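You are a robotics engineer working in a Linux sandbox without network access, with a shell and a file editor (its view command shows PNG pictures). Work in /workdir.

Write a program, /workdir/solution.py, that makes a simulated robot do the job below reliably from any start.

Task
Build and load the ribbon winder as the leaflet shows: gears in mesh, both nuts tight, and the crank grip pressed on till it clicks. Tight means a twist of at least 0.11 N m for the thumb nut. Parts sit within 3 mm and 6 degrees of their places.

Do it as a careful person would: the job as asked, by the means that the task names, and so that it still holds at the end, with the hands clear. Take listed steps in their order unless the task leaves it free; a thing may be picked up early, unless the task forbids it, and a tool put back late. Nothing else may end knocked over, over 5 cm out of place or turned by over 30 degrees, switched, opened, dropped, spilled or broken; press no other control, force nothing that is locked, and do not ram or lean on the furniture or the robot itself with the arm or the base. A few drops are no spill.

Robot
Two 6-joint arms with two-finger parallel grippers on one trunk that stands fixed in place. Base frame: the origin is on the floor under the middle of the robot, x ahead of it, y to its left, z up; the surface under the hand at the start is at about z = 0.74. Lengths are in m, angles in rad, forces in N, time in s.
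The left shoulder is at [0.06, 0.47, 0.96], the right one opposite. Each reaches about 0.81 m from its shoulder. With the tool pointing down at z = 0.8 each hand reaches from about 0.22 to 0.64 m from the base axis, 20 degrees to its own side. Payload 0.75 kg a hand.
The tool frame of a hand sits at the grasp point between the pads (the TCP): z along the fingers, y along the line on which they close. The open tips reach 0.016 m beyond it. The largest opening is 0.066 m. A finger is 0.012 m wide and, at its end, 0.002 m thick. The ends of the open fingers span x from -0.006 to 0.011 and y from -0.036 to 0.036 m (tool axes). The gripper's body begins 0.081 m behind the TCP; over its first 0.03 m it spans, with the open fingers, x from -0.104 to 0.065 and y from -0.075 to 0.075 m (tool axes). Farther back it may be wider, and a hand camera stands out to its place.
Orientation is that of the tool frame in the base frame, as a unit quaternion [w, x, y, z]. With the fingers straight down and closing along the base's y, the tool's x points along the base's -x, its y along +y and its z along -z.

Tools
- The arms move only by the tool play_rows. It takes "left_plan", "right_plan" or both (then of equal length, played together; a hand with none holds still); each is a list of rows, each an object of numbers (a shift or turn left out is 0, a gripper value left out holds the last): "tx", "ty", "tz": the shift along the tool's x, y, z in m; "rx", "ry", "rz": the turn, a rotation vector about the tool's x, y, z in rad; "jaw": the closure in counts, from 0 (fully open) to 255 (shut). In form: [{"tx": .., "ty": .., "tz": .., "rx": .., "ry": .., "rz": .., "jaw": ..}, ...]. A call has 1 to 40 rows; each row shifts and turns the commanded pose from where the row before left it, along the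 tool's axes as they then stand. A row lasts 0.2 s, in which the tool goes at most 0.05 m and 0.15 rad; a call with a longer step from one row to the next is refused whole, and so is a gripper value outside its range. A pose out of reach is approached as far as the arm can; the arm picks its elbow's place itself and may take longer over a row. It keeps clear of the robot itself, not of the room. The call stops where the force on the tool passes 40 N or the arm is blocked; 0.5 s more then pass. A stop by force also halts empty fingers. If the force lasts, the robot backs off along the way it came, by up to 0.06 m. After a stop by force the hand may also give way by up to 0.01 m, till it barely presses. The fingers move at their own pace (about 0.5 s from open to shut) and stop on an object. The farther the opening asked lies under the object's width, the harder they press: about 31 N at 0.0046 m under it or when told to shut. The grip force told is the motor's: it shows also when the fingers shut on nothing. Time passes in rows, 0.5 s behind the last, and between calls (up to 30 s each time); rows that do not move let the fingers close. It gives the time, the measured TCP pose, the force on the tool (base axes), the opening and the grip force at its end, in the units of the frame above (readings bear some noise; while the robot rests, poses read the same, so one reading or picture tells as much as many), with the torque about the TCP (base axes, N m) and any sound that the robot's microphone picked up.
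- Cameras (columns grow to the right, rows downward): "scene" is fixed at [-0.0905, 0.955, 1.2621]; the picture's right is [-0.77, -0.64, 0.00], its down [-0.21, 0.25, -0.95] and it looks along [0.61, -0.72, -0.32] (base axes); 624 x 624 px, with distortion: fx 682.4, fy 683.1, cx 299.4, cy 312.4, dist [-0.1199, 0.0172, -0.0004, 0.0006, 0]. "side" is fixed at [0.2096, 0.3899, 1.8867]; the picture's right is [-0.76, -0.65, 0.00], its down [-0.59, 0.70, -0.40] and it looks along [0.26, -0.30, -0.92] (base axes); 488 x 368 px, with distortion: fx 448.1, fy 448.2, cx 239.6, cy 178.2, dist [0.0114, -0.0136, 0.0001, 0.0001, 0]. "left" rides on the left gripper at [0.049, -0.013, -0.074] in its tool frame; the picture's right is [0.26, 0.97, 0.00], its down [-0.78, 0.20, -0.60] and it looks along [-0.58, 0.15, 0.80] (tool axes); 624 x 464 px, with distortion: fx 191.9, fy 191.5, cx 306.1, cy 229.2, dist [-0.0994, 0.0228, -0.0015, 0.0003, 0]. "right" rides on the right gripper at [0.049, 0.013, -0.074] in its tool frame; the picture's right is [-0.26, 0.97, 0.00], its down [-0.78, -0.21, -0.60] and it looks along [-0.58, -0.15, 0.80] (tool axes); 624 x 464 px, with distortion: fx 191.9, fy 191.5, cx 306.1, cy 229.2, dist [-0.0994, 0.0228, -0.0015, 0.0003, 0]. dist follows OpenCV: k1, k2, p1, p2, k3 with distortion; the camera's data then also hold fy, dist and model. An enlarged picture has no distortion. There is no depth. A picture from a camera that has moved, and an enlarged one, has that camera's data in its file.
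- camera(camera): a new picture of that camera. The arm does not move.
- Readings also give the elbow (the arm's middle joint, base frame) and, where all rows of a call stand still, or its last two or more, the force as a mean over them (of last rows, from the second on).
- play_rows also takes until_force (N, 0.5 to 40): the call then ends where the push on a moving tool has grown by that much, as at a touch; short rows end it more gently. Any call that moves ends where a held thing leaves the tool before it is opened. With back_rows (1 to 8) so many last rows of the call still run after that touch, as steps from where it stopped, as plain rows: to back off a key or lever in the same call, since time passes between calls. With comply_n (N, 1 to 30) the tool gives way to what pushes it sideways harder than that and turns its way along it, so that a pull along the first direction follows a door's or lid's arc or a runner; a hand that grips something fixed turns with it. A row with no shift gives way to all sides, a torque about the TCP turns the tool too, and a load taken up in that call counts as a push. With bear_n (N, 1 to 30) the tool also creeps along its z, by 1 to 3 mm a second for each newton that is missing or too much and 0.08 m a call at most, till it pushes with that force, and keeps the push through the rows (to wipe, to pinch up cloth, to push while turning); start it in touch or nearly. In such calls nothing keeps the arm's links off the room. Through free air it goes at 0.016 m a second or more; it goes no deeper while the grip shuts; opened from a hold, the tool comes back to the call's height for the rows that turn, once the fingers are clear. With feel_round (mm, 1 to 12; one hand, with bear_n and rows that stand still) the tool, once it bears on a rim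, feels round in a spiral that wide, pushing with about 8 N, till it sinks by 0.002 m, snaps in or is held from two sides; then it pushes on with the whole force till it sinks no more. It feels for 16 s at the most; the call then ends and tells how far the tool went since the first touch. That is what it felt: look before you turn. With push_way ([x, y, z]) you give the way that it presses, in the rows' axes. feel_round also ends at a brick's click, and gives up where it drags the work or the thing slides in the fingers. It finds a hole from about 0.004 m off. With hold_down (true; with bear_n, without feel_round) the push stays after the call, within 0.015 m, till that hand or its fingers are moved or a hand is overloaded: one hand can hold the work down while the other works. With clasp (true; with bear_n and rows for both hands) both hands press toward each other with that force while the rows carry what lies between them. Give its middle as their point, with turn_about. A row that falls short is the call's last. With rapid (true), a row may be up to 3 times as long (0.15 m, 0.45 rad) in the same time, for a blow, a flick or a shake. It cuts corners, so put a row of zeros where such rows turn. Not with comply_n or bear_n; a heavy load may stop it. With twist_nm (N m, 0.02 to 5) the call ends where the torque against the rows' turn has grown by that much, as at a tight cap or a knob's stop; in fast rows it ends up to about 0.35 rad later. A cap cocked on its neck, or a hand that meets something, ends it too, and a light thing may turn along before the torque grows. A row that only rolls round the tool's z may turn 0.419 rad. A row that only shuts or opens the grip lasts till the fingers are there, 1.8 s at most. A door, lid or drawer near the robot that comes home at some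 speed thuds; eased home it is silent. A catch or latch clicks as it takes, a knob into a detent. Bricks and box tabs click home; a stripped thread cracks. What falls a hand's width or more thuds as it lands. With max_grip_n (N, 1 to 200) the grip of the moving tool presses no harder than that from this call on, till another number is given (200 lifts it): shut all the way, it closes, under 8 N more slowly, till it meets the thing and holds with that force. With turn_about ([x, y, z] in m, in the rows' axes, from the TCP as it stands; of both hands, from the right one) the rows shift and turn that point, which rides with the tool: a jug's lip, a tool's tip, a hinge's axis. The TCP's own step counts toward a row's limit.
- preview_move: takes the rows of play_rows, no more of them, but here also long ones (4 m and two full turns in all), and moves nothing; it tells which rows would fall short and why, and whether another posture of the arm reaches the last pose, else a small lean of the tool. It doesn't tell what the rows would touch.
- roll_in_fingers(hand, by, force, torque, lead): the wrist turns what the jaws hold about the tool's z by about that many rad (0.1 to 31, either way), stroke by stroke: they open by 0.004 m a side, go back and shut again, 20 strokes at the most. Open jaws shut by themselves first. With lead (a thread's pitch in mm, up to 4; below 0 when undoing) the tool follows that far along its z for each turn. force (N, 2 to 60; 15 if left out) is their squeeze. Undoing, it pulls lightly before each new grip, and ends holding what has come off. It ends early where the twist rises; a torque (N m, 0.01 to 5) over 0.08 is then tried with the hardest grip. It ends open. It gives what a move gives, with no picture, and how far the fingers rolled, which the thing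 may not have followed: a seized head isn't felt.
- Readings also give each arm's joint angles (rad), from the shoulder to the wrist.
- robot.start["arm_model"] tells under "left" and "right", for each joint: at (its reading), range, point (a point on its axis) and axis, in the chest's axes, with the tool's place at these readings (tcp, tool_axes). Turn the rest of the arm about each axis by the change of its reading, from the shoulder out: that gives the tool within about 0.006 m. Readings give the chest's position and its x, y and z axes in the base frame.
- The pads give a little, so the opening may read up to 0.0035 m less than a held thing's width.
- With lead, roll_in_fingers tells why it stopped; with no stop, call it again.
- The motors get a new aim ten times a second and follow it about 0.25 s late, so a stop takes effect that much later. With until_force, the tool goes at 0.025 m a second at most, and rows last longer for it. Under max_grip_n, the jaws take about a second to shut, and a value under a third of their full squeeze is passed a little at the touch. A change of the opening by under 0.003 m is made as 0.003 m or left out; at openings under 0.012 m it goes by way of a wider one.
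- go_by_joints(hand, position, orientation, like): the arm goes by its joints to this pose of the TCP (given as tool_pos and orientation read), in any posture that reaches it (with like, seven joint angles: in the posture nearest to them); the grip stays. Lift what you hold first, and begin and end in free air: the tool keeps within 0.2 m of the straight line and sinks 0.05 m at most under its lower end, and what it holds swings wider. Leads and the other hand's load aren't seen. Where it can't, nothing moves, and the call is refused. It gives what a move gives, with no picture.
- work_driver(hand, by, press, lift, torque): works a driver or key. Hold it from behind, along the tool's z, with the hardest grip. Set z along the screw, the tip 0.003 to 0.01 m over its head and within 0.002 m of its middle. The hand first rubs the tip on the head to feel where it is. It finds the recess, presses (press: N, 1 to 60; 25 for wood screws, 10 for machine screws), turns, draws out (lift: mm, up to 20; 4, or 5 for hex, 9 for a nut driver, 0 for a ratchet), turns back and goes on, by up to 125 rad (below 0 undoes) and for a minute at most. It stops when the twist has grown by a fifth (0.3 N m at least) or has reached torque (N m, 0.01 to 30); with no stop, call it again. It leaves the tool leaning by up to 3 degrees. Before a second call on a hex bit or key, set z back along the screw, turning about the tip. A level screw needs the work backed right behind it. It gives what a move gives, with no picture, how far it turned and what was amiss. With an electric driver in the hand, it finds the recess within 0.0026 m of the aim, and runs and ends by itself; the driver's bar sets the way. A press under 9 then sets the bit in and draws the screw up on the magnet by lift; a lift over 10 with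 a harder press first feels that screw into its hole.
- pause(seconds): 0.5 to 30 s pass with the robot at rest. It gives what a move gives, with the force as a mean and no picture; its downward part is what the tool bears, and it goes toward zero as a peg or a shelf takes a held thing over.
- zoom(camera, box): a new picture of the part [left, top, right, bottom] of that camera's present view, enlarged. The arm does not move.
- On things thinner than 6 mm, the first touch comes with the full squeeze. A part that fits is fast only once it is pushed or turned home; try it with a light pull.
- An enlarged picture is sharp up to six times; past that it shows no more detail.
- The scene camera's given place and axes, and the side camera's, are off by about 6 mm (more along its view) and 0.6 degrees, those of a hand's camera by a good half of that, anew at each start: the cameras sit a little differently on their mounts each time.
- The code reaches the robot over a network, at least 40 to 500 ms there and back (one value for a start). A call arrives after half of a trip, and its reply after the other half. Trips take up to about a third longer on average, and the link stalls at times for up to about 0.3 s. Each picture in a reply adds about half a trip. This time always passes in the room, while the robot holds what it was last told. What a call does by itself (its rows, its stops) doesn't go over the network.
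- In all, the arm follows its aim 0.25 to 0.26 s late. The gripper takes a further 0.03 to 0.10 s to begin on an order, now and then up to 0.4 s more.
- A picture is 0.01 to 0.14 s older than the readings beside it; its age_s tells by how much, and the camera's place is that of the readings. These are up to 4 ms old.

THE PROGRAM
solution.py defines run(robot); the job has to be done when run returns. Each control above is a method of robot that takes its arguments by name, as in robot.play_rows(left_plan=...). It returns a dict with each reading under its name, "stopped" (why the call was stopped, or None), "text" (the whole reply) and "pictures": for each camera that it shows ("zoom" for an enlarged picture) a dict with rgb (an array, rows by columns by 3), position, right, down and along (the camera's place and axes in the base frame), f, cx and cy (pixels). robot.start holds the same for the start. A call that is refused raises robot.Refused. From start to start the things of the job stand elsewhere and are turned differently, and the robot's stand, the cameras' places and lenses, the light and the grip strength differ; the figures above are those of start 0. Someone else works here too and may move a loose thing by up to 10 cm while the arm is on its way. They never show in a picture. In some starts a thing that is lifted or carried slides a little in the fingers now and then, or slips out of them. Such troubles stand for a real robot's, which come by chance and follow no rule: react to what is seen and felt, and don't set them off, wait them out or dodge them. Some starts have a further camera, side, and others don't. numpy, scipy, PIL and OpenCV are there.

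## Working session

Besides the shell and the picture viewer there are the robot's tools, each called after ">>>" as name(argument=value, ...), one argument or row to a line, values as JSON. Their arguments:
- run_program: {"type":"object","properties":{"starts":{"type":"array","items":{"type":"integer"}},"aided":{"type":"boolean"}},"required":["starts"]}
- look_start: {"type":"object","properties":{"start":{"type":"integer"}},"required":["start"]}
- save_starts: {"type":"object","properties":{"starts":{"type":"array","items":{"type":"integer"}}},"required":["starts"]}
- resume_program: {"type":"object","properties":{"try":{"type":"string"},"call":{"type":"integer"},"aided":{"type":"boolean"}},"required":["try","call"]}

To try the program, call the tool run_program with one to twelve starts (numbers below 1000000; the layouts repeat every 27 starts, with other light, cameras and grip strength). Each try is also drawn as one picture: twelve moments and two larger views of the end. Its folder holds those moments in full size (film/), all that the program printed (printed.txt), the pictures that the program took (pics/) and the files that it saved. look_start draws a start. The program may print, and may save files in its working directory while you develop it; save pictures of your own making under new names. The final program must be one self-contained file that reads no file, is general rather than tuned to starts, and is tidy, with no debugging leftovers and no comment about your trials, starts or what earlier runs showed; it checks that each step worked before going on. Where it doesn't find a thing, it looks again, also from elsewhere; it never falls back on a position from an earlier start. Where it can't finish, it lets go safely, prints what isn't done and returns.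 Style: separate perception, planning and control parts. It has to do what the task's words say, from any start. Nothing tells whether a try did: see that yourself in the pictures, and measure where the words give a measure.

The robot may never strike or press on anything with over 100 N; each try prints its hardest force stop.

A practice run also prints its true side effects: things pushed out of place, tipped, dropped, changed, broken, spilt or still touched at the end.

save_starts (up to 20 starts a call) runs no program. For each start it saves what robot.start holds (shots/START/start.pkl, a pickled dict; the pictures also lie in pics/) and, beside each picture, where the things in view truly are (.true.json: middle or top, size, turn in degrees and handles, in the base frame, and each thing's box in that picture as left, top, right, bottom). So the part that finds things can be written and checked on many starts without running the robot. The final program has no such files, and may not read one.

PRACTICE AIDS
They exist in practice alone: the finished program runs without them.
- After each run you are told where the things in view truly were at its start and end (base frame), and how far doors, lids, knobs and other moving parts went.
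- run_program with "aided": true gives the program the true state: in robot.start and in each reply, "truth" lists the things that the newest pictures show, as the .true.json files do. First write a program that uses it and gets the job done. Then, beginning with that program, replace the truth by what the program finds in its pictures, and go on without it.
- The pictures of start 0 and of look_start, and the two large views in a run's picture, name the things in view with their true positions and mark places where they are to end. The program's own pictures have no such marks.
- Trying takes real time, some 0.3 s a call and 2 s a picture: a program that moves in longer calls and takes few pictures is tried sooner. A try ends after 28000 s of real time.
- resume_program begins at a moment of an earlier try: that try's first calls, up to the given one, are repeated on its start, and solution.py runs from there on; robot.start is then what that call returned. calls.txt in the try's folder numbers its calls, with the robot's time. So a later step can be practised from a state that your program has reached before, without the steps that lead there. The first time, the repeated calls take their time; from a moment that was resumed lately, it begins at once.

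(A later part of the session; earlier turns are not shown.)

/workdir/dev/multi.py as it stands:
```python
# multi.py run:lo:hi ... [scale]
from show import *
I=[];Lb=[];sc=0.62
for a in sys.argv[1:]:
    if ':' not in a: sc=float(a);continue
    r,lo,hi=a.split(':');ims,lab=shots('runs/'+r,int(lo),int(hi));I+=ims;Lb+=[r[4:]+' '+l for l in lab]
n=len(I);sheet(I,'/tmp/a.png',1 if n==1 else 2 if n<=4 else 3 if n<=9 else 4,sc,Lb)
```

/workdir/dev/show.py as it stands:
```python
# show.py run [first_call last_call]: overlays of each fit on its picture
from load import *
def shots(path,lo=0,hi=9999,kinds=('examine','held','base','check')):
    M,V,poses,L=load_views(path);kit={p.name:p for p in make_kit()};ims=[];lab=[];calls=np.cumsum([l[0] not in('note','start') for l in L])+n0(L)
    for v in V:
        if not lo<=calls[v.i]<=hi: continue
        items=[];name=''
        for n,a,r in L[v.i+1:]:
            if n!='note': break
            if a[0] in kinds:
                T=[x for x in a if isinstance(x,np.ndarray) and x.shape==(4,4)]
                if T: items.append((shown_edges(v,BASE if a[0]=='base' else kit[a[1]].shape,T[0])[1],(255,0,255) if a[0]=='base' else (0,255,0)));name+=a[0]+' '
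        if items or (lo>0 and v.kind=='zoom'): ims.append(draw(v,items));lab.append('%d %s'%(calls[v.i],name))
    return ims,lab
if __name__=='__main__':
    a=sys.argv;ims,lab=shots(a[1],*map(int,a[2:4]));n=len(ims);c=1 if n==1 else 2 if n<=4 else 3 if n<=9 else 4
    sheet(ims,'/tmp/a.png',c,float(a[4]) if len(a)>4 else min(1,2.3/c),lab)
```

```bash
cd /workdir && wc -l src/* && ls runs | tail -20 && python dev/multi.py 052_start53:459:512
```

```text
   121 src/00_head.py
   134 src/10_arm.py
   237 src/20_shapes.py
   104 src/25_scene.py
   155 src/30_view.py
   133 src/35_calib.py
   353 src/40_fit.py
   375 src/50_plan.py
   222 src/60_control.py
   570 src/70_job.py
  2404 total
046_start142
047_start20
047_start21
047_start22
047_start23
047_start24
047_start25
047_start26
048_start26
049_start26
050_start25
051_start25
052_start29
052_start31
052_start37
052_start43
052_start47
052_start49
052_start52
052_start53
```

```bash
cd /workdir && cat src/40_fit*
```

```text
# ======================================================================================
# Perception: poses of things
# ======================================================================================

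def spread_of(turn=0.0, lean=0.0, side=0.0, height=0.0):
    """How far a pose may be off, in degrees and millimetres, as a twist in base axes."""
    return np.maximum([lean * DEG, lean * DEG, turn * DEG, side * MM, side * MM, height * MM], 1e-7)


def pixels_per_metre(view, pose):
    return view.focal[0] / norm(pose[:3, 3] - view.eye)


def refine(views, shape, guess, spread, reaches, others=(), regions=None):
    """Fits a pose to the edges in the views, looking so many millimetres round the model each time."""
    pose = guess
    for reach in reaches:
        matrix = np.diag(spread ** -2.0)
        vector = matrix @ twist_between(pose, guess)
        for view, region in zip(views, regions or itertools.repeat(None)):
            pixels = max(1.5, reach * MM * pixels_per_metre(view, pose))
            matches = match_edges(view, shape, pose, pixels, others, region)
            own_matrix, own_vector = matches.normal_equations(max(0.6, pixels / 3))
            matrix, vector = matrix + own_matrix / 3, vector + own_vector / 3
        pose = twisted(pose, np.linalg.solve(matrix, vector))
    return pose


def edge_count(views, shape, pose, others=()):
    """How many of the model's edge points lie on edges, and how many should."""
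    found = shown = 0
    for view in views:
        pixels = max(0.6, 0.25 * MM * pixels_per_metre(view, pose))
        matches = match_edges(view, shape, pose, 3 * pixels, others)
        found, shown = found + matches.support(pixels), shown + len(matches.misses)
    return found, shown


def slide(views, shape, pose, radius, others=(), step=MM):
    """The pose moved over the table to where the most edges agree with it, and that agreement."""
    offsets = ground_grid(0, step, ((-radius, radius + step / 2),) * 2).reshape(-1, 3)
    merit = np.zeros(len(offsets))
    for view in views:
        points, _, normals = shown_edges(view, shape, pose, others)
        if len(points):
            pixels = view.project(points + offsets[:, None])
            across = sum(view.sample(pixels, gradient) * normal[:, None]
                         for gradient, normal in zip(view.gradients, normals.T))
            merit += (np.minimum(norm(across) / 3, 1) - 0.35).sum(1)
    return shift(*offsets[merit.argmax()]) @ pose, merit.max()


def colour_spots(views, scene, part, count):
    """The likeliest places of a part's colour that no known thing accounts for, each with its strength.

    Beyond the boards only places amid bare ground count, so that the leaflet's drawings do not.
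    """
    step, (radius, height) = 0.003, np.array(part.blob) * MM
    grid = ground_grid(0, step, SEARCH_AREA)
    grid[..., 2] = scene.ground().under(grid) + height
    total, wood, weights = np.zeros((3,) + grid.shape[:2], np.float32)
    for view in views:
        pixels, distance = view.project(grid), norm(grid - view.eye)
        weight = view.clear(pixels, distance) * view.sample(pixels, view.uncovered(scene.bodies([part])))
        weight = weight * (view.eye[2] - grid[..., 2]).clip(0) ** 2 / distance ** 4
        total += weight * view.sample(pixels, view.paint(part.colour))
        wood += weight * view.sample(pixels, view.paint("wood"))
        weights += weight
    seen = np.float32(weights > 0.5)
    mean = seen * total / (weights + 1e-9)
    inner, outer = (disc(size, step).astype(np.float32) for size in (radius, 0.006))
    around = cv2.filter2D(mean, -1, outer) / (cv2.filter2D(seen, -1, outer) + 1e-3)
    around[cv2.filter2D(seen, -1, outer) < 3] = np.nan
    ring = np.rint(circle(12)[:, :2] * (radius + 0.012) / step).astype(int)
    level = np.sort(np.nan_to_num([np.roll(around, cell, (0, 1)) for cell in ring], nan=-9), 0)[-4]
    cover = cv2.filter2D(seen, -1, inner)
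    strength = (cv2.filter2D(mean, -1, inner) - level * cover) / inner.sum()
    strength *= (level > -9) & (cover > 0.5 * inner.sum())
    bare = np.maximum(wood / (weights + 1e-9), grid[..., 2] > scene.table + height + 0.012)
    amid_bare = np.mean([np.roll(bare, cell, (0, 1)) for cell in np.vstack([ring, ring * 3 // 2])], 0) > 0.75
    strength *= scene.holds(grid) | scene.holds(grid, 0.22) & amid_bare
    for place in part.missed_at:
        strength[norm(grid[..., :2] - place[:2]) < radius + 0.01] *= 0.6
    spots = []
    for _ in range(count):
        best = np.unravel_index(strength.argmax(), strength.shape)
        spots.append((grid[best], strength[best]))
        strength[norm(grid[..., :2] - grid[best][:2]) < 1.5 * radius + 0.005] = 0
    return spots


def nearest_views(views, point, count):
    shown = [view for view in views if view.sees(point[None])[0]]
    return sorted(shown, key=lambda view: norm(point - view.eye) / view.focal[0])[:count]


def attitudes(leans, spacing):
    """Turns of a part that lean its axis by each of the angles to all sides; all in degrees."""
    return [rz(yaw) @ ry(lean * DEG) for lean in leans
            for yaw in np.linspace(0, 2 * np.pi, max(1, round(360 * np.sin(lean * DEG) / spacing)), endpoint=False)]


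def turned_to_pin(views, gear, others=()):
    """The large gear's pose, turned about its axis till the pin's edges agree with those on the gear's smooth face."""
    merits = []
    turns = [gear @ frame(rz(angle)) for angle in np.arange(0, 360, 2) * DEG]
    for pose in turns:
        merits.append(0)
        for view in views:
            points, pixels, normals = shown_edges(view, PIN, pose @ shift(PIN_X * MM, 0, 0), [(HUB, gear), *others])
            local, eye = apply(inv(gear), points), apply(inv(gear), view.eye)
            behind = norm((local + (local - eye) * (local[:, 2:] - 8 * MM) / (eye[2] - local[:, 2:]))[:, :2])
            on_face = behind < 25.5 * MM
            if on_face.any():
                across = sum(view.sample(pixels[on_face], gradient) * normal[:, None]
                             for gradient, normal in zip(view.gradients, normals[on_face].T))
                merits[-1] += (np.minimum(norm(across) / 1.5, 1) - 0.45).sum()
    return turns[np.argmax(merits)]


class Patch:
    """The largest patch of a part's colour that a view shows within a radius of a point."""

    def __init__(self, view, colour, others, point, radius):
        self.view, self.rays = view, np.zeros((0, 3))
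        self.tolerance = max(0.25 * MM, 0.6 / pixels_per_metre(view, shift(*point)))
        pixels = np.dstack(np.meshgrid(*(np.arange(0.0, size) for size in view.size)))
        free = np.float32(view.uncovered(others) * view.clear(pixels, 1))
        labels = np.float32(cv2.connectedComponents(np.uint8(view.paint(colour) * free > 0.5))[1])
        ball = point + radius * np.vstack([BALL * share for share in np.linspace(0, 1, 9)])
        near = np.int32(view.sample(view.project(ball), labels, cv2.INTER_NEAREST))
        if near.any():
            patch = np.uint8(labels == np.bincount(near[near > 0]).argmax())
            border = max(cv2.findContours(patch, cv2.RETR_EXTERNAL, cv2.CHAIN_APPROX_NONE)[0], key=len)[:, 0]
            self.room = cv2.fillPoly(1 - free, [border], 1)
            outward = unit((np.roll(border, -2, 0) - np.roll(border, 2, 0)) @ [[0, 1], [-1, 0]])
            edge = (border + outward * view.focal[0] / 430)[view.sample(border + 3 * outward, free) > 0.9]
            if len(edge) > 10:
                self.rays = view.rays(edge[::len(edge) // 70 + 1]) @ view.pose[:3, :3].T

    def misses(self, shape, pose):
        """How far the patch's outline lies from the shape's, in tolerances."""
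        return shape.passing(apply(inv(pose), self.view.eye), self.rays @ pose[:3, :3]) / self.tolerance

    def agreement(self, shape, pose):
        """From 0 to 1, how well the shape fills the patch and stays inside it."""
        inside = self.view.sample(self.view.project(apply(pose, shape.skin)), self.room).mean()
        return np.exp(-0.5 * self.misses(shape, pose) ** 2).mean() * inside


def fit_silhouette(view, scene, part, centre, radius):
    """The resting pose in which a turned part's silhouette is its patch of colour, and how well they agree."""
    ground, shape, centred = scene.relief([part]), part.shape, shift(*-part.middle)
    patch = Patch(view, part.colour, [body for body in scene.bodies([part]) if body[0] is not BASE], centre, radius)
    if not len(patch.rays):
        return shift(*centre), 0
    skin = shape.skin[::5]
    halves = skin[:, 2] < part.middle[2], skin[:, 2] >= part.middle[2]

    def errors(twist, start, weights):
        pose = twisted(start, twist) @ centred
        points = apply(pose, skin)
        first, second = ((points[half, 2] - ground.under(points[half])).min() / MM for half in halves)
        unpropped = (first - second) * (abs(pose[2, 2]) < 0.85)
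        return np.r_[patch.misses(shape, pose), np.repeat([min(first, second), unpropped], weights)]

    sight = patch.rays.mean(0)
    middles = [view.eye + sight * (scene.table + height * MM - view.eye[2]) / sight[2] for height in (7, 14, 21, 28)]
    starts = [frame(turn, middle) for turn in attitudes((0, 65, 89, 115), 30) for middle in middles]
    starts = sorted(starts, key=lambda start: np.minimum(abs(errors(np.zeros(6), start, 1)), 12).sum())[:3]
    poses = []
    for start in starts + [start @ frame(ry(np.pi)) for start in starts]:
        twist = np.zeros(6)
        for loss, scale, weights in (("soft_l1", 3, 2), ("cauchy", 1.5, (4, 20))):
            twist = optimize.least_squares(errors, twist, args=(start, weights), loss=loss, f_scale=scale,
                                           x_scale=spread_of(1, 1, 0.4, 0.4), max_nfev=12).x
        poses.append(twisted(start, twist) @ centred)
    return max(((pose, patch.agreement(shape, pose)) for pose in poses), key=lambda fit: fit[1])


def colour_fill(view, part, pose, paint):
    """From 0 to 1, how much of the part's colour the view has where the part would be."""
    points = apply(pose, part.shape.skin[::3])
    shown = view.sees(points)
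    if part.colour in ("white", "black") or not shown.any():
        return 1.0
    return view.sample(view.project(points[shown]), paint).mean()


def fit_edges(views, scene, part, centre, radius, turns, loose=False):
    """The best resting pose of the part near the centre, and the share of its edges that are seen.

    A loose fit lets the part lean freely, also on other things.
    """
    ground, shape = (scene.relief([part]), Thinned(part.shape)) if loose else (scene.ground(), part.shape)
    others = [body for body in scene.bodies([part]) if norm(body[1][:3, 3] - centre) < 0.2]
    guesses = [ground.resting(part.shape, frame(turn, centre - turn @ part.middle)) for turn in turns]
    if loose:
        sight = (centre - views[0].eye) / (centre - views[0].eye)[2] - UP
        guesses = [shift(*sight * (apply(guess, part.middle) - centre)[2]) @ guess for guess in guesses]
    slid = sorted((slide(views, shape, guess, radius, others, max(MM, radius / 6)) for guess in guesses),
                  key=lambda result: -result[1])
    fits, paint = [], views[0].paint(part.colour)
    for pose, _ in slid[:12]:
        if loose:
            for spread, reach in ((spread_of(15, 15, 8, 8), 4), (spread_of(5, 5, 4, 4), 2)):
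                pose = refine(views, shape, pose, spread, np.geomspace(reach, 0.45, 7), others)
        else:
            pose = refine(views, shape, ground.resting(part.shape, pose), spread_of(10, 0.3, 4, 1),
                          np.geomspace(2.5, 0.45, 6), others)
        found, shown = edge_count(views, shape, pose, others)
        if loose:
            found *= ramp(colour_fill(views[0], part, pose, paint), 0.1, 0.55)
        fits.append((found - 0.35 * shown, found / (shown + 10), pose))
    _, share, pose = max(fits, key=lambda fit: fit[0])
    return turned_to_pin(views, pose, others) if part.shape is LARGE_GEAR else pose, share


def fit_part(views, scene, part, centre, radius, enough):
    """The part's pose near the centre and how well it fits; leaning poses are tried if flat ones fit poorly."""
    if part.shape is GRIP:
        pose, share = fit_silhouette(views[0], scene, part, centre, radius + 0.005)
        if lean_of(pose) < 20 * DEG and share > 0:
            return fit_edges(views, scene, part, apply(pose, part.middle), 4 * MM, [np.eye(3)])
        return pose, share
    pose, share = fit_edges(views, scene, part, centre, radius, attitudes([0, 180] if part.shape is NUT else [0], 1))
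    upright, flipped = (0, 25, 50, 70, 90), (110, 130, 155, 180)
    groups = {NUT: [upright, flipped], CORE: [upright], ROLL: [upright]}.get(part.shape, [upright + flipped])
    for leans in groups if share < enough else ():
        fits, middle = [], centre
        for _ in range(2):
            fits.append(fit_edges(views, scene, part, middle, 1.3 * radius, attitudes(leans, 28), loose=True))
            middle = apply(fits[-1][0], part.middle)
        other, better = max(fits, key=lambda fit: fit[1])
        if better > share + 0.06:
            pose, share = other, better
    return pose, share


def find_part(views, scene, part):
    """Searches the views for a part; gives its rough pose, or None."""
    best = (0.55, None)
    for enough in (0, 0.55):
        for spot, strength in colour_spots(views, scene, part, 4 if enough == 0 else 2):
            near = nearest_views(views, spot, 3)
            if near and strength > 0.04:
                pose, share = fit_part(near, scene, part, spot, 0.008, enough)
                best = max(best, (min(strength, 0.35) + share, pose), key=lambda found: found[0])
                if share > 0.55:
                    return best[1]
        if best[1] is not None:
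            break
    return best[1]


def read_scene(views, boards, plate):
    """The scene with the base turned the right way and with each part that the views show."""
    turned = (plate @ frame(rz(yaw)) for yaw in (0, np.pi))
    scene = Scene(boards, max(turned, key=lambda pose: edge_count(views, BASE, pose)[0]))
    for part in sorted(scene.parts, key=lambda part: -part.blob[0]):
        part.pose = find_part(views, scene, part)
    return scene


def examine(views, scene, part):
    """The part's exact pose from close pictures of its supposed place; None if it isn't there."""
    if part.mounted:
        pose, share = fit_on_post(views[0], scene, part)
        return pose if share > 0.35 else None
    pose, share = fit_part(views, scene, part, part.centre, 0.009, 0.6)
    note("examine", part.name, round(share, 2), pose)
    return pose if share > (0.3 if part.shape is GRIP else 0.42) else None


def fit_held(view, part, held):
    """The pose of a held part in the tool's frame, and the share of its edges that are seen."""
    shape = squashed_core(view.gap, held[1]) if part.shape is CORE else part.shape

    def fitted(guess, reach):
        spread = spread_of(1, 1.5 * reach, reach, 0.7 * reach)
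        pose = refine([view], shape, view.tool @ guess, spread, np.geomspace(reach, 0.4, 7))
        found, shown = edge_count([view], shape, pose)
        return inv(view.tool) @ pose, found / (shown + 10)

    first = fitted(held, 1.5)
    if first[1] > 0.55:
        return first
    down, pivot = -UP @ view.tool[:3, :3], shift(*PINCH)
    slid = [shift(*(down * drop * MM)) @ pivot @ frame(ry(turn * DEG)) @ inv(pivot) @ held
            for drop in (-3, 0, 3, 6, 10, 14) for turn in (0, -12, 12, -25, 25)]
    best = max((fitted(guess, 3) for guess in slid), key=lambda fit: fit[1])
    return best if best[1] > first[1] + 0.05 else first


def fit_on_post(view, scene, part):
    """The pose of a part that is somewhere on its post, and the share of its edges that are seen."""
    seat, others = scene.seat(part), [body for body in scene.bodies([part]) if body[0] is not BASE]
    guesses = [slide([view], part.shape, raised(seat, height), 0.4 * MM, others, 0.4 * MM)
               for height in np.arange(-2 * MM, part.rise + 2 * MM, MM)]
    pose = refine([view], part.shape, max(guesses, key=lambda guess: guess[1])[0], spread_of(0, 1, 0.1, 2),
                  np.geomspace(1.2, 0.4, 5), others)
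    found, shown = edge_count([view], part.shape, pose, others)
    found *= colour_fill(view, part, pose, view.paint(part.colour)) > 0.04
    return turned_to_pin([view], pose) if part.shape is LARGE_GEAR else pose, found / (shown + 10)


def fit_nut(view, scene, nut):
    """The pose of a nut on its stud, which may have been pushed aside, and the share of its edges that are seen."""
    others, fits = [body for body in scene.bodies([nut]) if body[0] is not BASE], []
    for height in (-3 * MM, 0, 3 * MM):
        guess, _ = slide([view], NUT, raised(nut.pose, height), 0.012, others)
        pose = refine([view], NUT, guess, spread_of(0, 0.5, 3, 3), np.geomspace(2, 0.4, 7), others)
        found, shown = edge_count([view], NUT, pose, others)
        fits.append((pose, found / (shown + 10)))
    return max(fits, key=lambda fit: fit[1])


def fit_pin(views, scene, gear):
    """The pose of the mounted large gear, turned exactly as its pin shows."""
    others = [body for body in scene.bodies([gear]) if body[0] is not BASE]
    return turned_to_pin(views, gear.pose, others)


def fit_base(views, scene, guess):
    """The base's pose near a guess, and the share of its edges that are seen."""
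    shape, others = BASE, []
    for part in scene.parts:
        if part.mounted and part.shape in (LARGE_GEAR, SMALL_GEAR, SPINDLE, FLANGE):
            shape = shape.joined(part.shape, inv(scene.base) @ part.pose)
        elif part.pose is not None and norm(part.centre - guess[:3, 3]) < 0.3:
            others.append((part.shape, guess @ inv(scene.base) @ part.pose if part.mounted else part.pose))
    fits = []
    for start in (guess, slide(views, shape, guess, 0.008, others)[0]):
        pose = refine(views, shape, start, spread_of(1.5, 0.3, 2.5, 1.5), np.geomspace(2.5, 0.4, 8), others)
        found, shown = edge_count(views, shape, pose, others)
        fits.append((pose, found / (shown + 10)))
    return max(fits, key=lambda fit: fit[1])


def find_base(views, scene):
    """Like fit_base, for a base that may have been moved or turned a good way."""
    regions = [surface_regions(view) for view in views]
    level = frame(rz(yaw_of(scene.base)), (*scene.base[:2, 3], scene.table))
    guesses = [level @ frame(rz(turn * DEG)) for turn in (0, -20, 20)]
    anywhere = guess_slab(views, regions, PLATE, PLATE_SIZE, np.arange(0, 180, 6) * DEG)
    anywhere[2, 3] = scene.table
    fits = []
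    for guess in guesses + [anywhere, anywhere @ frame(rz(np.pi))]:
        guess = refine(views, PLATE, guess, spread_of(20, 0, 30, 0), np.geomspace(25, 1.5, 9),
                       regions=[region[PLATE] for region in regions])
        fits.append(fit_base(views, scene, guess))
    return max(fits, key=lambda fit: fit[1])
```

View /tmp/a.png

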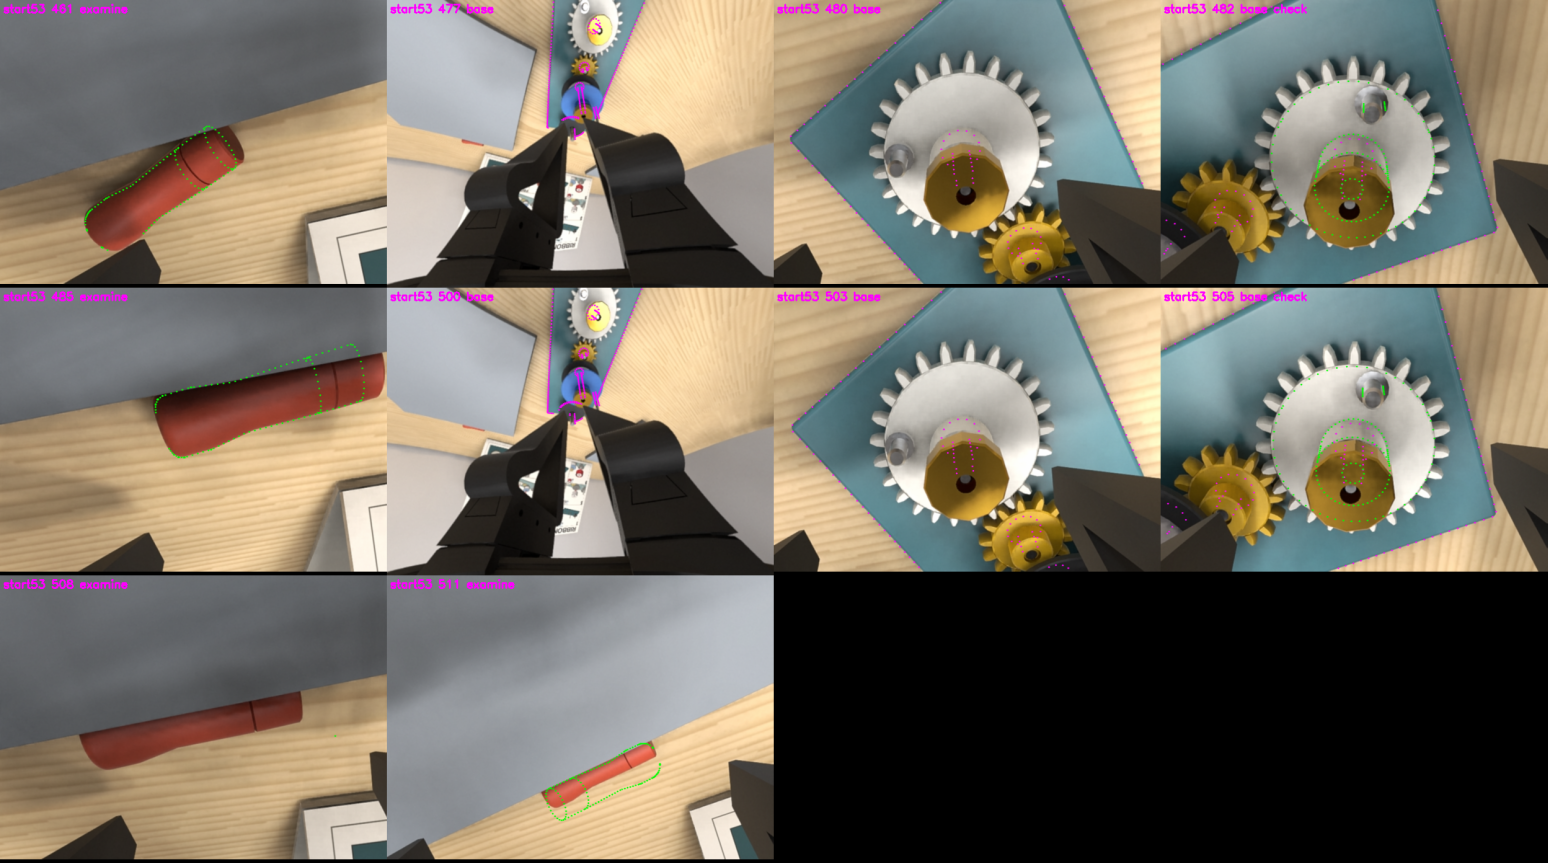

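```bash
cd /workdir && cat src/70_job*
```

```text
# ======================================================================================
# The job
# ======================================================================================

# Place, inward turn and tilt of the left hand for each picture of its half of the table; the right mirrors it.
SURVEY = [((0.42, 0.33, 0.98), 0, 25), ((0.52, 0.38, 0.95), 0, 25), ((0.50, 0.38, 0.96), 85, 10),
          ((0.50, 0.17, 0.96), -60, 5), ((0.45, 0.10, 0.95), 10, 25), ((0.36, 0.12, 0.96), 55, 10)]
FINGER_BOX = (180, 140, 440, 333)
STROKE = 2.6                # the wrist's roll either way when it runs a nut down
THREAD_START = 5 * MM       # a nut's height over its seat when it meets the thread
FIRM = 0.21                 # N m with the wrist's friction: the twist aimed at for a nut
TIGHT = 0.145               # the twist that will do, if reached twice, where the fingers slip sooner
HOVER = 0.1                 # the height at which a part is brought over the base
TEETH = 8 * MM              # a gear's height over its seat when its teeth are clear of the others
ATTEMPTS = 8


@dataclass
class Load:
    """A part in a hand's fingers."""
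    arm: Arm
    part: Part
    width: float
    held: np.ndarray       # the part's pose in the tool's frame

    @property
    def pose(self):
        return self.arm.pose @ self.held


class Job:
    """Takes the leaflet's steps in order, and checks each."""

    def __init__(self, robot):
        self.link = Link(robot)
        self.arms = {side: Arm(self.link, side) for side in SIDES}
        self.models = [arm.model for arm in self.arms.values()]
        self.scene = self.load = None
        self.to_do = [part.name for part in make_kit()]

    # ---- getting about ----

    def travel(self, arm, pose):
        """Takes the hand, with what it holds, over the things on the table to the pose."""
        part, points = None, np.zeros((0, 3))
        if self.load and self.load.arm is arm:
            part, points = self.load.part, apply(self.load.held, self.load.part.shape.skin[::3])
        arm.follow(plan_travel(arm.model, Room(self.scene.relief([part])), arm.pose, pose, arm.gap, points))

    def park(self, arm):
        rest = hand_pose((0.3, SIDES[arm.side] * 0.45, 1.0), 0)
        if norm(rest[:3, 3] - arm.pose[:3, 3]) > 0.03:
            if self.scene:
                self.travel(arm, rest)
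            else:
                arm.swing(rest)

    def use(self, side):
        """The arm of that side, once the other is out of its way."""
        self.park(next(arm for arm in self.arms.values() if arm.side != side))
        return self.arms[side]

    # ---- looking ----

    def tour(self, arm):
        """Pictures of the arm's half of the table."""
        views, sign = [], SIDES[arm.side]
        for (x, y, z), yaw, tilt in SURVEY:
            arm.swing(hand_pose((x, sign * y, z), -sign * yaw * DEG, tilt * DEG))
            views.append(arm.look())
        return views

    def look_at_fingers(self, arm):
        """Finds the camera's mount from the open fingers against the bare table; gives the picture."""
        for y in (0.2, 0.32, 0.1):
            arm.model.errors[:] = 0
            arm.swing(hand_pose((0.27, SIDES[arm.side] * y, 0.9), 0, -0.2))
            view = arm.zoom(FINGER_BOX)
            if calibrate_mount(view):
                return view
        raise Trouble(f"the {arm.side} camera does not see its fingers")

    def survey(self):
        """Calibrates the arms and finds the things on the table."""
        finger_views, views = [], []
        for side in SIDES:
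            arm = self.use(side)
            finger_views.append(self.look_at_fingers(arm))
            own = self.tour(arm)
            balance_white(arm.model, own)
            views += own
        *boards, plate = calibrate_arms(self.models, finger_views, views)
        self.scene = read_scene(views, boards, plate)

    def search(self, part):
        """Looks for a part that is not where it was, first round there and then all over the table."""
        views = []
        near = sorted(SIDES, key=lambda side: norm(self.arms[side].pose[:3, 3] - self.scene.base[:3, 3]))
        for side in near:
            arm = self.use(side)
            arm.line(raised(arm.pose, max(0, self.scene.table + 0.16 - apply(arm.pose, PINCH)[2])))
            views += [arm.look()] + self.tour(arm)
            part.pose = find_part(views, self.scene, part)
            if part.pose is not None:
                return
        raise Trouble(f"the {part.name} is nowhere to be seen")

    def inspect(self, part, side, pose):
        """Looks closely at a part from the pose; False if it had to be searched for."""
        arm = self.use(side)
        arm.jaws(FULL_GAP)
        self.travel(arm, pose)
        found = examine([arm.zoom_on(part.centre + (part.radius + 0.012) * BALL)], self.scene, part)
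        if found is None:
            part.give_up_place()
            self.search(part)
            return False
        part.pose = found
        return True

    def measure_base(self):
        """Measures the base from above, and looks further round if it isn't there."""
        side, pose = plan_look(self.scene, self.models, self.scene.base[:3, 3] + 0.09 * UP)
        arm = self.use(side)
        self.travel(arm, pose)
        views = [arm.look()]
        pose, share = find_base(views, self.scene)
        if share < 0.5:
            pose, share = find_base(views + self.tour(arm), self.scene)
        note("base", round(share, 2), pose)
        if share < 0.4:
            raise Trouble("the base is nowhere to be seen")
        self.scene.move_base(pose)

    def track_base(self, arm, view):
        """Updates the base's pose from a picture, with a wider one if it isn't where it was."""
        pose, share = fit_base([view], self.scene, self.scene.base)
        if share < 0.5:
            pose, share = max((pose, share), find_base([view, arm.look()], self.scene), key=lambda fit: fit[1])
        note("base", round(share, 2), pose, twist_between(self.scene.base, pose))
        if share < 0.3:
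            raise Trouble("the base is not where it was")
        self.scene.move_base(pose)

    # ---- handling ----

    def take(self, part, planner):
        """Picks the part up by the planner's move, after a close look; gives the move."""
        seen_from = None
        for _ in range(6):
            if part.pose is None:
                self.search(part)
            move = planner()
            if move is None and seen_from is not None:
                part.give_up_place()
                raise Trouble(f"the {part.name} lies where no hand can take it")
            if move is None:
                side, pose = plan_look(self.scene, self.models, part.centre)
            else:
                side, pose = move.take.model.side, raised(move.take.pose, 0.03)
            if seen_from is not None and seen_from[0] == side and norm((pose - seen_from[1])[:3, 3]) < 0.03:
                self.pinch(self.use(side), part, move.take)
                return move
            seen_from = (side, pose) if self.inspect(part, side, pose) else None
        raise Trouble(f"the {part.name} could not be made out")

    def pinch(self, arm, part, take):
        """Goes down on the part, grips it and lifts it."""
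        arm.jaws(take.opening)
        top = apply(part.pose, part.shape.skin)[:, 2].max()
        over = raised(take.pose, max(top - apply(take.pose, PINCH)[2] + 0.004, 0.008))
        self.travel(arm, over)
        arm.settle(over, within=MM)
        arm.line(raised(take.pose, 2 * MM), 0.004)
        arm.settle(take.pose, within=MM, tries=2)
        note("take", part.name, twist_between(arm.pose, take.pose), take.width, take.opening, take.pose)
        if arm.lower(take.pose, 0.004) > 0.009:
            raise Trouble(f"the fingers did not get down to the {part.name}")
        arm.jaws(0, part.squeeze)
        note("gap", arm.gap)
        if not -0.007 < arm.gap - take.width < 0.004:
            raise Trouble(f"the {part.name} was missed")
        held = inv(arm.pose) @ take.swung
        held[1, 3] -= apply(held, apply(take.grasp, PINCH) * UP)[1]
        self.load, part.mounted = Load(arm, part, take.width, held), False
        arm.line(raised(arm.pose, 0.02), 0.008)

    def let_go(self):
        load, self.load = self.load, None
        load.part.pose = load.pose
        load.arm.jaws(load.width + OPENING)
        load.arm.line(raised(load.arm.pose, 0.03), 0.008)

    def sight(self, around=()):
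        """Measures how the part sits in the fingers, in a picture that takes in some other points too."""
        load = self.load
        view = load.arm.zoom_on(np.vstack([apply(load.pose, load.part.shape.skin[::7] * 1.1), *around]))
        load.held, share = fit_held(view, load.part, load.held)
        note("held", load.part.name, round(share, 2), load.pose)
        if share < 0.25:
            raise Trouble(f"the {load.part.name} is not seen in the fingers")
        load.part.pose = load.pose
        return view

    def set_down(self, put, goal, keep_out=nowhere):
        """Carries the load to a free place and lets it go there."""
        load = self.load
        arm, part = load.arm, load.part
        for _ in range(3):
            self.travel(arm, raised(put, 0.02))
            self.sight()
            planned, put = put, aligned(put, load.held, goal)
            if norm(twist_between(planned, put)[:3]) < 5 * DEG:
                break
            tiers = staging_tiers(self.scene, self.models, part, keep_out)
            put, goal = plan_put(self.scene, arm.model, part, load.held, load.width, tiers)
        arm.line(raised(put, 0.004), 0.006)
        arm.settle(raised(put, 0.004), within=MM)
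        arm.lower(raised(put, -0.001), 0.004)
        self.let_go()
        if lean_of(part.pose) < (part.rights_from + 5) * DEG:
            part.pose = frame(rz(yaw_of(part.pose)), part.pose[:3, 3])
        part.pose = self.scene.ground().resting(part.shape, part.pose)

    def clear_away(self, part, keep_out):
        """Moves a part out of the area that keep_out tells."""
        move = self.take(part, lambda: plan_staging(self.scene, self.models, part, keep_out))
        self.set_down(move.put, move.goal, keep_out)

    def bring_base(self):
        """Pulls the base to where the hands reach its posts, after clearing its way."""
        begun = any(part.mounted for part in self.scene.parts)
        for tows in range(5):
            if base_in_reach(self.models, self.scene.base, 0.028 if begun or tows > 2 else 0.012):
                return
            way = plan_drag(self.scene, self.models)

            def swept(points, margin):
                return np.any([plate_covers(pose, points, margin) for pose in way], 0)

            for part in self.scene.parts:
                if part.pose is not None and not part.mounted and swept(part.centre, part.radius + 0.015):
                    self.clear_away(part, swept)
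            self.tow(way)
        raise Trouble("the base could not be brought within reach")

    def tow(self, way):
        """Pulls the base along the way by a bare post, and measures where it has got to."""
        side, grasp = plan_towing_grasp(self.scene, self.models)
        arm = self.use(side)
        arm.jaws(0.024)
        self.travel(arm, raised(grasp, 0.05))
        before = self.scene.base
        self.track_base(arm, arm.look())
        pose = self.scene.base
        if norm((pose - before)[:3, 3]) > 0.01:
            return
        grasp = shift(*(pose - before)[:3, 3]) @ grasp
        arm.line(raised(grasp, 0.04), 0.008)
        arm.line(grasp, 0.008)
        arm.settle(grasp, within=MM)
        arm.jaws(0)
        note("gap", arm.gap)
        start, post = arm.pose, self.scene.tow_post()
        arm.haul([towing_pose(arm.model, start, apply(pose, post), apply(step, post)) for step in way])
        towed = arm.pose @ inv(start) @ pose
        self.scene.move_base(frame(rz(yaw_of(towed)), (*towed[:2, 3], pose[2, 3])))
        arm.jaws(0.024)
        arm.line(raised(arm.pose, 0.07), 0.01)
        self.measure_base()

    # ---- putting parts on their posts ----

    def fetch(self, part):
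        """Brings the part over its post, by way of handier places if need be."""
        for _ in range(6):
            move = self.take(part, lambda: plan_fetch(self.scene, self.models, part))
            if not move.staging:
                break
            self.set_down(move.put, move.goal)
        else:
            raise Trouble(f"the {part.name} cannot be brought to its post")
        load = self.load
        self.travel(load.arm, raised(move.put, HOVER - part.post[2] * MM))
        self.sight()
        self.track_base(load.arm, load.arm.look())
        put, _ = plan_put(self.scene, load.arm.model, part, load.held, load.width, [[(self.scene.seat(part), 0)]])
        self.travel(load.arm, raised(put, part.hover))

    def height(self):
        """How high the load is over its seat."""
        return (inv(self.scene.seat(self.load.part)) @ self.load.pose)[2, 3]

    def aim(self):
        """Brings the load just over its post, as one picture shows both; gives the tool's pose at the seat."""
        arm, part = self.load.arm, self.load.part
        top = raised(self.scene.seat(part), part.rise)[:3, 3]
        self.track_base(arm, self.sight([top + 0.03 * BALL, top - 0.03 * UP + 0.04 * BALL]))
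        seat, held = self.scene.seat(part), self.load.held
        if part.shape is NUT:
            if lean_of(held) < 172 * DEG or norm(held[:2, 3]) > 0.004:
                raise Trouble(f"the {part.name} sits askew in the fingers")
            held = frame(ry(np.pi), held[:3, 3])
        seated = aligned(arm.pose, held, seat)
        if part.shape is GRIP:
            arm.settle(raised(seated, part.hover), held[:3, 3], MM)
        arm.line(raised(seated, part.rise + 0.003), 0.004)
        arm.settle(raised(seated, part.rise + 0.003), held[:3, 3], 0.6 * MM)
        note("offer", (inv(seat) @ self.load.pose)[:3, 3] - part.rise * UP)
        return seated

    def back_off(self):
        """Lifts the load clear of its post."""
        arm = self.load.arm
        arm.line(raised(arm.pose, 0.003), 0.003, free=False)
        arm.line(raised(arm.pose, self.load.part.hover - self.height()), 0.004)

    def enter(self):
        """Starts the load on its post; gives the tool's pose at the seat."""
        arm, rise = self.load.arm, self.load.part.rise
        for _ in range(4):
            seated = self.aim()
            for depth in (0.003, 0.007):
                arm.line(raised(seated, rise - depth), 0.003, free=False)
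            note("entry", (self.height() - rise) / MM, arm.force)
            if self.height() > rise - 0.004:
                arm.feel()
                note("felt", (self.height() - rise) / MM, arm.force)
            if -0.004 < self.height() < rise - 0.004:
                return seated
            self.back_off()
        raise Trouble(f"the {self.load.part.name} does not go onto its post")

    def slide_home(self, seated):
        """Lowers the load along its post. Where it hangs it is wiggled; where teeth stand on teeth it is turned."""
        arm, part, stalls = self.load.arm, self.load.part, 0
        post, geared = self.scene.seat(part)[:3, 3], part.shape in (SMALL_GEAR, SPINDLE)
        while self.height() > 1.5 * MM and stalls < 3 + geared:
            before = self.height()
            if geared and stalls > 1 and before < TEETH:
                for turn in (0, 0.14):
                    seated = swivelled(seated, post, turn)
                    arm.line(raised(seated, TEETH), 0.004, free=False)
            goal = raised(seated, max(before - 0.009, -0.002) - 0.002 * min(stalls, 2))
            if stalls:
                arm.wiggle(goal, post, 0.1 * min(stalls, 2))
            else:
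                arm.line(goal, 0.004, free=False)
            stalls = stalls + 1 if self.height() > before - 2 * MM else 0
            note("slide", (inv(self.scene.seat(self.load.part)) @ self.load.pose)[:3, 3], arm.force)

    def slip_on(self, part):
        """Fits a part that only slides onto its post."""
        if not self.scene.is_seated(part):
            self.fetch(part)
            self.slide_home(self.enter())
            arm = self.load.arm
            self.let_go()
            self.check_seat(arm, part)

    def look_at_post(self, arm, part, enough):
        """Finds whether enough of the part's edges show on its post, and how high it is."""
        seat = self.scene.seat(part)
        part.mounted = False
        view = arm.zoom_on(np.vstack([apply(seat, part.middle) + (part.radius + 0.02) * BALL,
                                      (*seat[:2, 3], self.scene.table) + 0.04 * BALL]))
        self.track_base(arm, view)
        pose, share = fit_on_post(view, self.scene, part)
        note("check", part.name, round(share, 2), pose, inv(self.scene.seat(part)) @ pose)
        part.pose, part.mounted = (pose, True) if share > enough else (None, False)

    def check_seat(self, arm, part):
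        self.look_at_post(arm, part, 0.27)
        if not self.scene.is_seated(part):
            raise Trouble(f"the {part.name} does not sit in its place")
        seat = self.scene.seat(part)
        part.pose = seat @ frame(rz(yaw_of(inv(seat) @ part.pose)))

    # ---- the nuts ----

    def start_nut(self):
        """Sets the nut on its stud and turns it till it bears a light pull."""
        arm, rise = self.load.arm, self.load.part.rise
        for _ in range(5):
            arm.roll(-STROKE - arm.joints[5])
            seated = self.aim()
            arm.line(raised(seated, rise - 0.002), 0.003, free=False)
            for sway in (3.5 * MM, 4.5 * MM):
                arm.bear(raised(seated, THREAD_START - MM), 3, sway)
                note("entry", (self.height() - rise) / MM, arm.force)
                if self.height() < rise - 4.5 * MM:
                    break
            arm.roll(STROKE - arm.joints[5])
            rest = arm.pose
            arm.line(raised(rest, 0.007), 0.003, free=False)
            note("pull", twist_between(rest, arm.pose), arm.force)
            lift = (arm.pose - rest)[2, 3]
            if lift < 3.5 * MM:
                arm.line(raised(arm.pose, -lift), 0.003, free=False)
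                return
            self.back_off()
        raise Trouble(f"the {self.load.part.name} does not take the thread")

    def regrip(self, arm, part, roll):
        """Opens the fingers, winds the wrist back to the roll, finds the nut and takes it anew."""
        width, height = np.array(part.pinch) * MM
        arm.jaws(width + OPENING)
        arm.roll(roll - arm.joints[5])
        pose, share = fit_nut(arm.zoom_on(part.centre + 0.028 * BALL), self.scene, part)
        note("examine", part.name, round(share, 2), pose, (pose - part.pose)[:3, 3])
        if share < 0.35:
            part.pose, part.mounted = None, False
            raise Trouble(f"the {part.name} is not seen on its stud")
        self.scene.move_base(shift(*(pose - part.pose)[:2, 3], 0) @ self.scene.base)
        part.pose = frame(part.pose[:3, :3], pose[:3, 3])
        grasp = frame(turn_onto(arm.pose[:3, 2], -UP) @ arm.pose[:3, :3], pose[:3, 3] + (height - 2 * MM + TIP) * UP)
        if (arm.pose - grasp)[2, 3] > 5 * MM:
            arm.settle(raised(grasp, 0.014), TIP * UP, MM)
        arm.settle(grasp, TIP * UP, 0.9 * MM)
        note("offer", apply(arm.pose, TIP * UP) - pose[:3, 3])
        arm.jaws(0)
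        if abs(arm.gap - width) > 0.003:
            raise Trouble(f"the fingers lost the {part.name}")

    def screw_on(self, part):
        """Starts a nut on its stud, runs it down stroke by stroke and tightens it."""
        if part.mounted:
            arm = self.use("right")
            arm.jaws(part.pinch[0] * MM + OPENING)
            self.travel(arm, hand_pose(part.centre + 0.015 * UP, bearing(part.centre - arm.model.shoulder)))
        else:
            self.fetch(part)
            self.start_nut()
            arm, self.load = self.load.arm, None
            part.pose, part.mounted = raised(self.scene.seat(part), THREAD_START), True
        twists = []
        for _ in range(16):
            self.regrip(arm, part, -STROKE)
            stopped = arm.roll(STROKE - arm.joints[5], twist_nm=0.12)
            note("stroke", arm.joints[5], arm.twist, arm.force, apply(inv(self.scene.seat(part)) @ arm.pose, TIP * UP), arm.gap)
            if stopped:
                twists.append(self.wrench(arm, part))
                if twists[-1] > FIRM or sum(twist > TIGHT for twist in twists) > 1:
                    break
        else:
            raise Trouble(f"the {part.name} does not get tight")
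        arm.jaws(part.pinch[0] * MM + OPENING)
        arm.line(raised(arm.pose, 0.03), 0.008)
        self.check_seat(arm, part)

    def wrench(self, arm, part):
        """Twists the nut slowly with the full grip; gives the greatest twist that it bore."""
        self.regrip(arm, part, -0.1)
        twists, most = [], 0
        for _ in range(22):
            arm.roll(0.02, 0.015)
            twists.append(arm.twist)
            most = max(most, sum(twists[-3:]) / 3)
            if most > FIRM:
                break
        note("wrench", most, _)
        return most

    # ---- the crank grip ----

    def measure_pin(self):
        """Finds how the large gear is turned, from two sides."""
        gear, arm, views = self.scene.parts[0], self.use("right"), []
        arm.jaws(FULL_GAP)
        for turn in (-0.9, 0.9):
            self.travel(arm, hand_pose(gear.centre + 0.045 * UP, bearing(gear.centre - arm.model.shoulder) + turn))
            views.append(arm.zoom_on(gear.centre + 0.045 * BALL))
            self.track_base(arm, views[-1])
        gear.pose = fit_pin(views, self.scene, gear)
        note("check", gear.name, gear.pose)

    def press_on(self, part):
        """Sets the grip on the crank's pin and presses ever harder till it clicks."""
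        if not part.mounted:
            self.measure_pin()
        self.fetch(part)
        arm, self.link.heard = self.load.arm, ""
        seated = self.enter()
        arm.line(raised(seated, MM), 0.003, free=False)
        for force, sway in ((4, 0), (7, 3), (9, 3.5), (11, 3.5), (13, 4)):
            touching = raised(seated, (arm.pose - seated)[2, 3])
            arm.bear(touching, force, sway * MM)
            arm.bear(touching, 0)
            if "snap" in self.link.heard or "click" in self.link.heard:
                self.let_go()
                part.mounted = True
                return
        raise Trouble(f"the {part.name} does not click")

    # ---- the whole ----

    def put_aside(self):
        """Sets the load down on a free place."""
        arm, part = self.load.arm, self.load.part
        arm.line(raised(arm.pose, 0.003), 0.003, free=False)
        self.sight()
        tiers = staging_tiers(self.scene, self.models, part, nowhere)
        self.set_down(*plan_put(self.scene, arm.model, part, self.load.held, self.load.width, tiers))

    def free_hands(self):
        """Leaves both hands empty and clear of the work, whatever went before."""
        for arm in self.arms.values():
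            if self.load and self.load.arm is arm:
                if arm.gap > 0.4 * self.load.width:
                    try:
                        self.put_aside()
                    except MISHAPS as trouble:
                        print(f"{trouble}; letting go where it is")
                if self.load:
                    self.load.part.pose, self.load = None, None
            clear = self.scene.table + 0.12 - apply(arm.pose, PINCH)[2] if self.scene else 0
            if clear > 0:
                arm.jaws(arm.gap + OPENING)
                arm.line(raised(arm.pose, clear), 0.008, free=False)

    def recover(self, part):
        """Frees the hands, measures the base and, if the part is lost, looks whether it is on its post."""
        self.free_hands()
        self.measure_base()
        if part.pose is None:
            side, pose = plan_look(self.scene, self.models, raised(self.scene.seat(part), part.rise)[:3, 3])
            arm = self.use(side)
            arm.jaws(FULL_GAP)
            self.travel(arm, raised(pose, 2 * part.middle[2] - 0.015))
            self.look_at_post(arm, part, 0.38)

    def mount(self, part):
        """Puts a part in its place, starting afresh after each mishap."""
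        method = {NUT: self.screw_on, GRIP: self.press_on}.get(part.shape, self.slip_on)
        for attempt in range(ATTEMPTS):
            try:
                if attempt:
                    self.recover(part)
                self.bring_base()
                return method(part)
            except MISHAPS as trouble:
                note("trouble", str(trouble))
                print(f"{part.name}, attempt {attempt + 1}: {trouble}")
        raise Trouble(f"the {part.name} could not be fitted")

    def build(self):
        try:
            self.survey()
        except MISHAPS as trouble:
            print(f"{trouble}; looking again")
            self.survey()
        for part in self.scene.parts:
            self.mount(part)
            self.to_do.remove(part.name)

    def finish(self):
        self.free_hands()
        for arm in self.arms.values():
            self.park(arm)


def run(robot):
    job = Job(robot)
    for step in (job.build, job.finish):
        try:
            step()
        except MISHAPS as trouble:
            print(f"Stopped: {trouble}.")
    print(f"Not done: {', '.join(job.to_do)}." if job.to_do else "The winder is built and loaded.")
```

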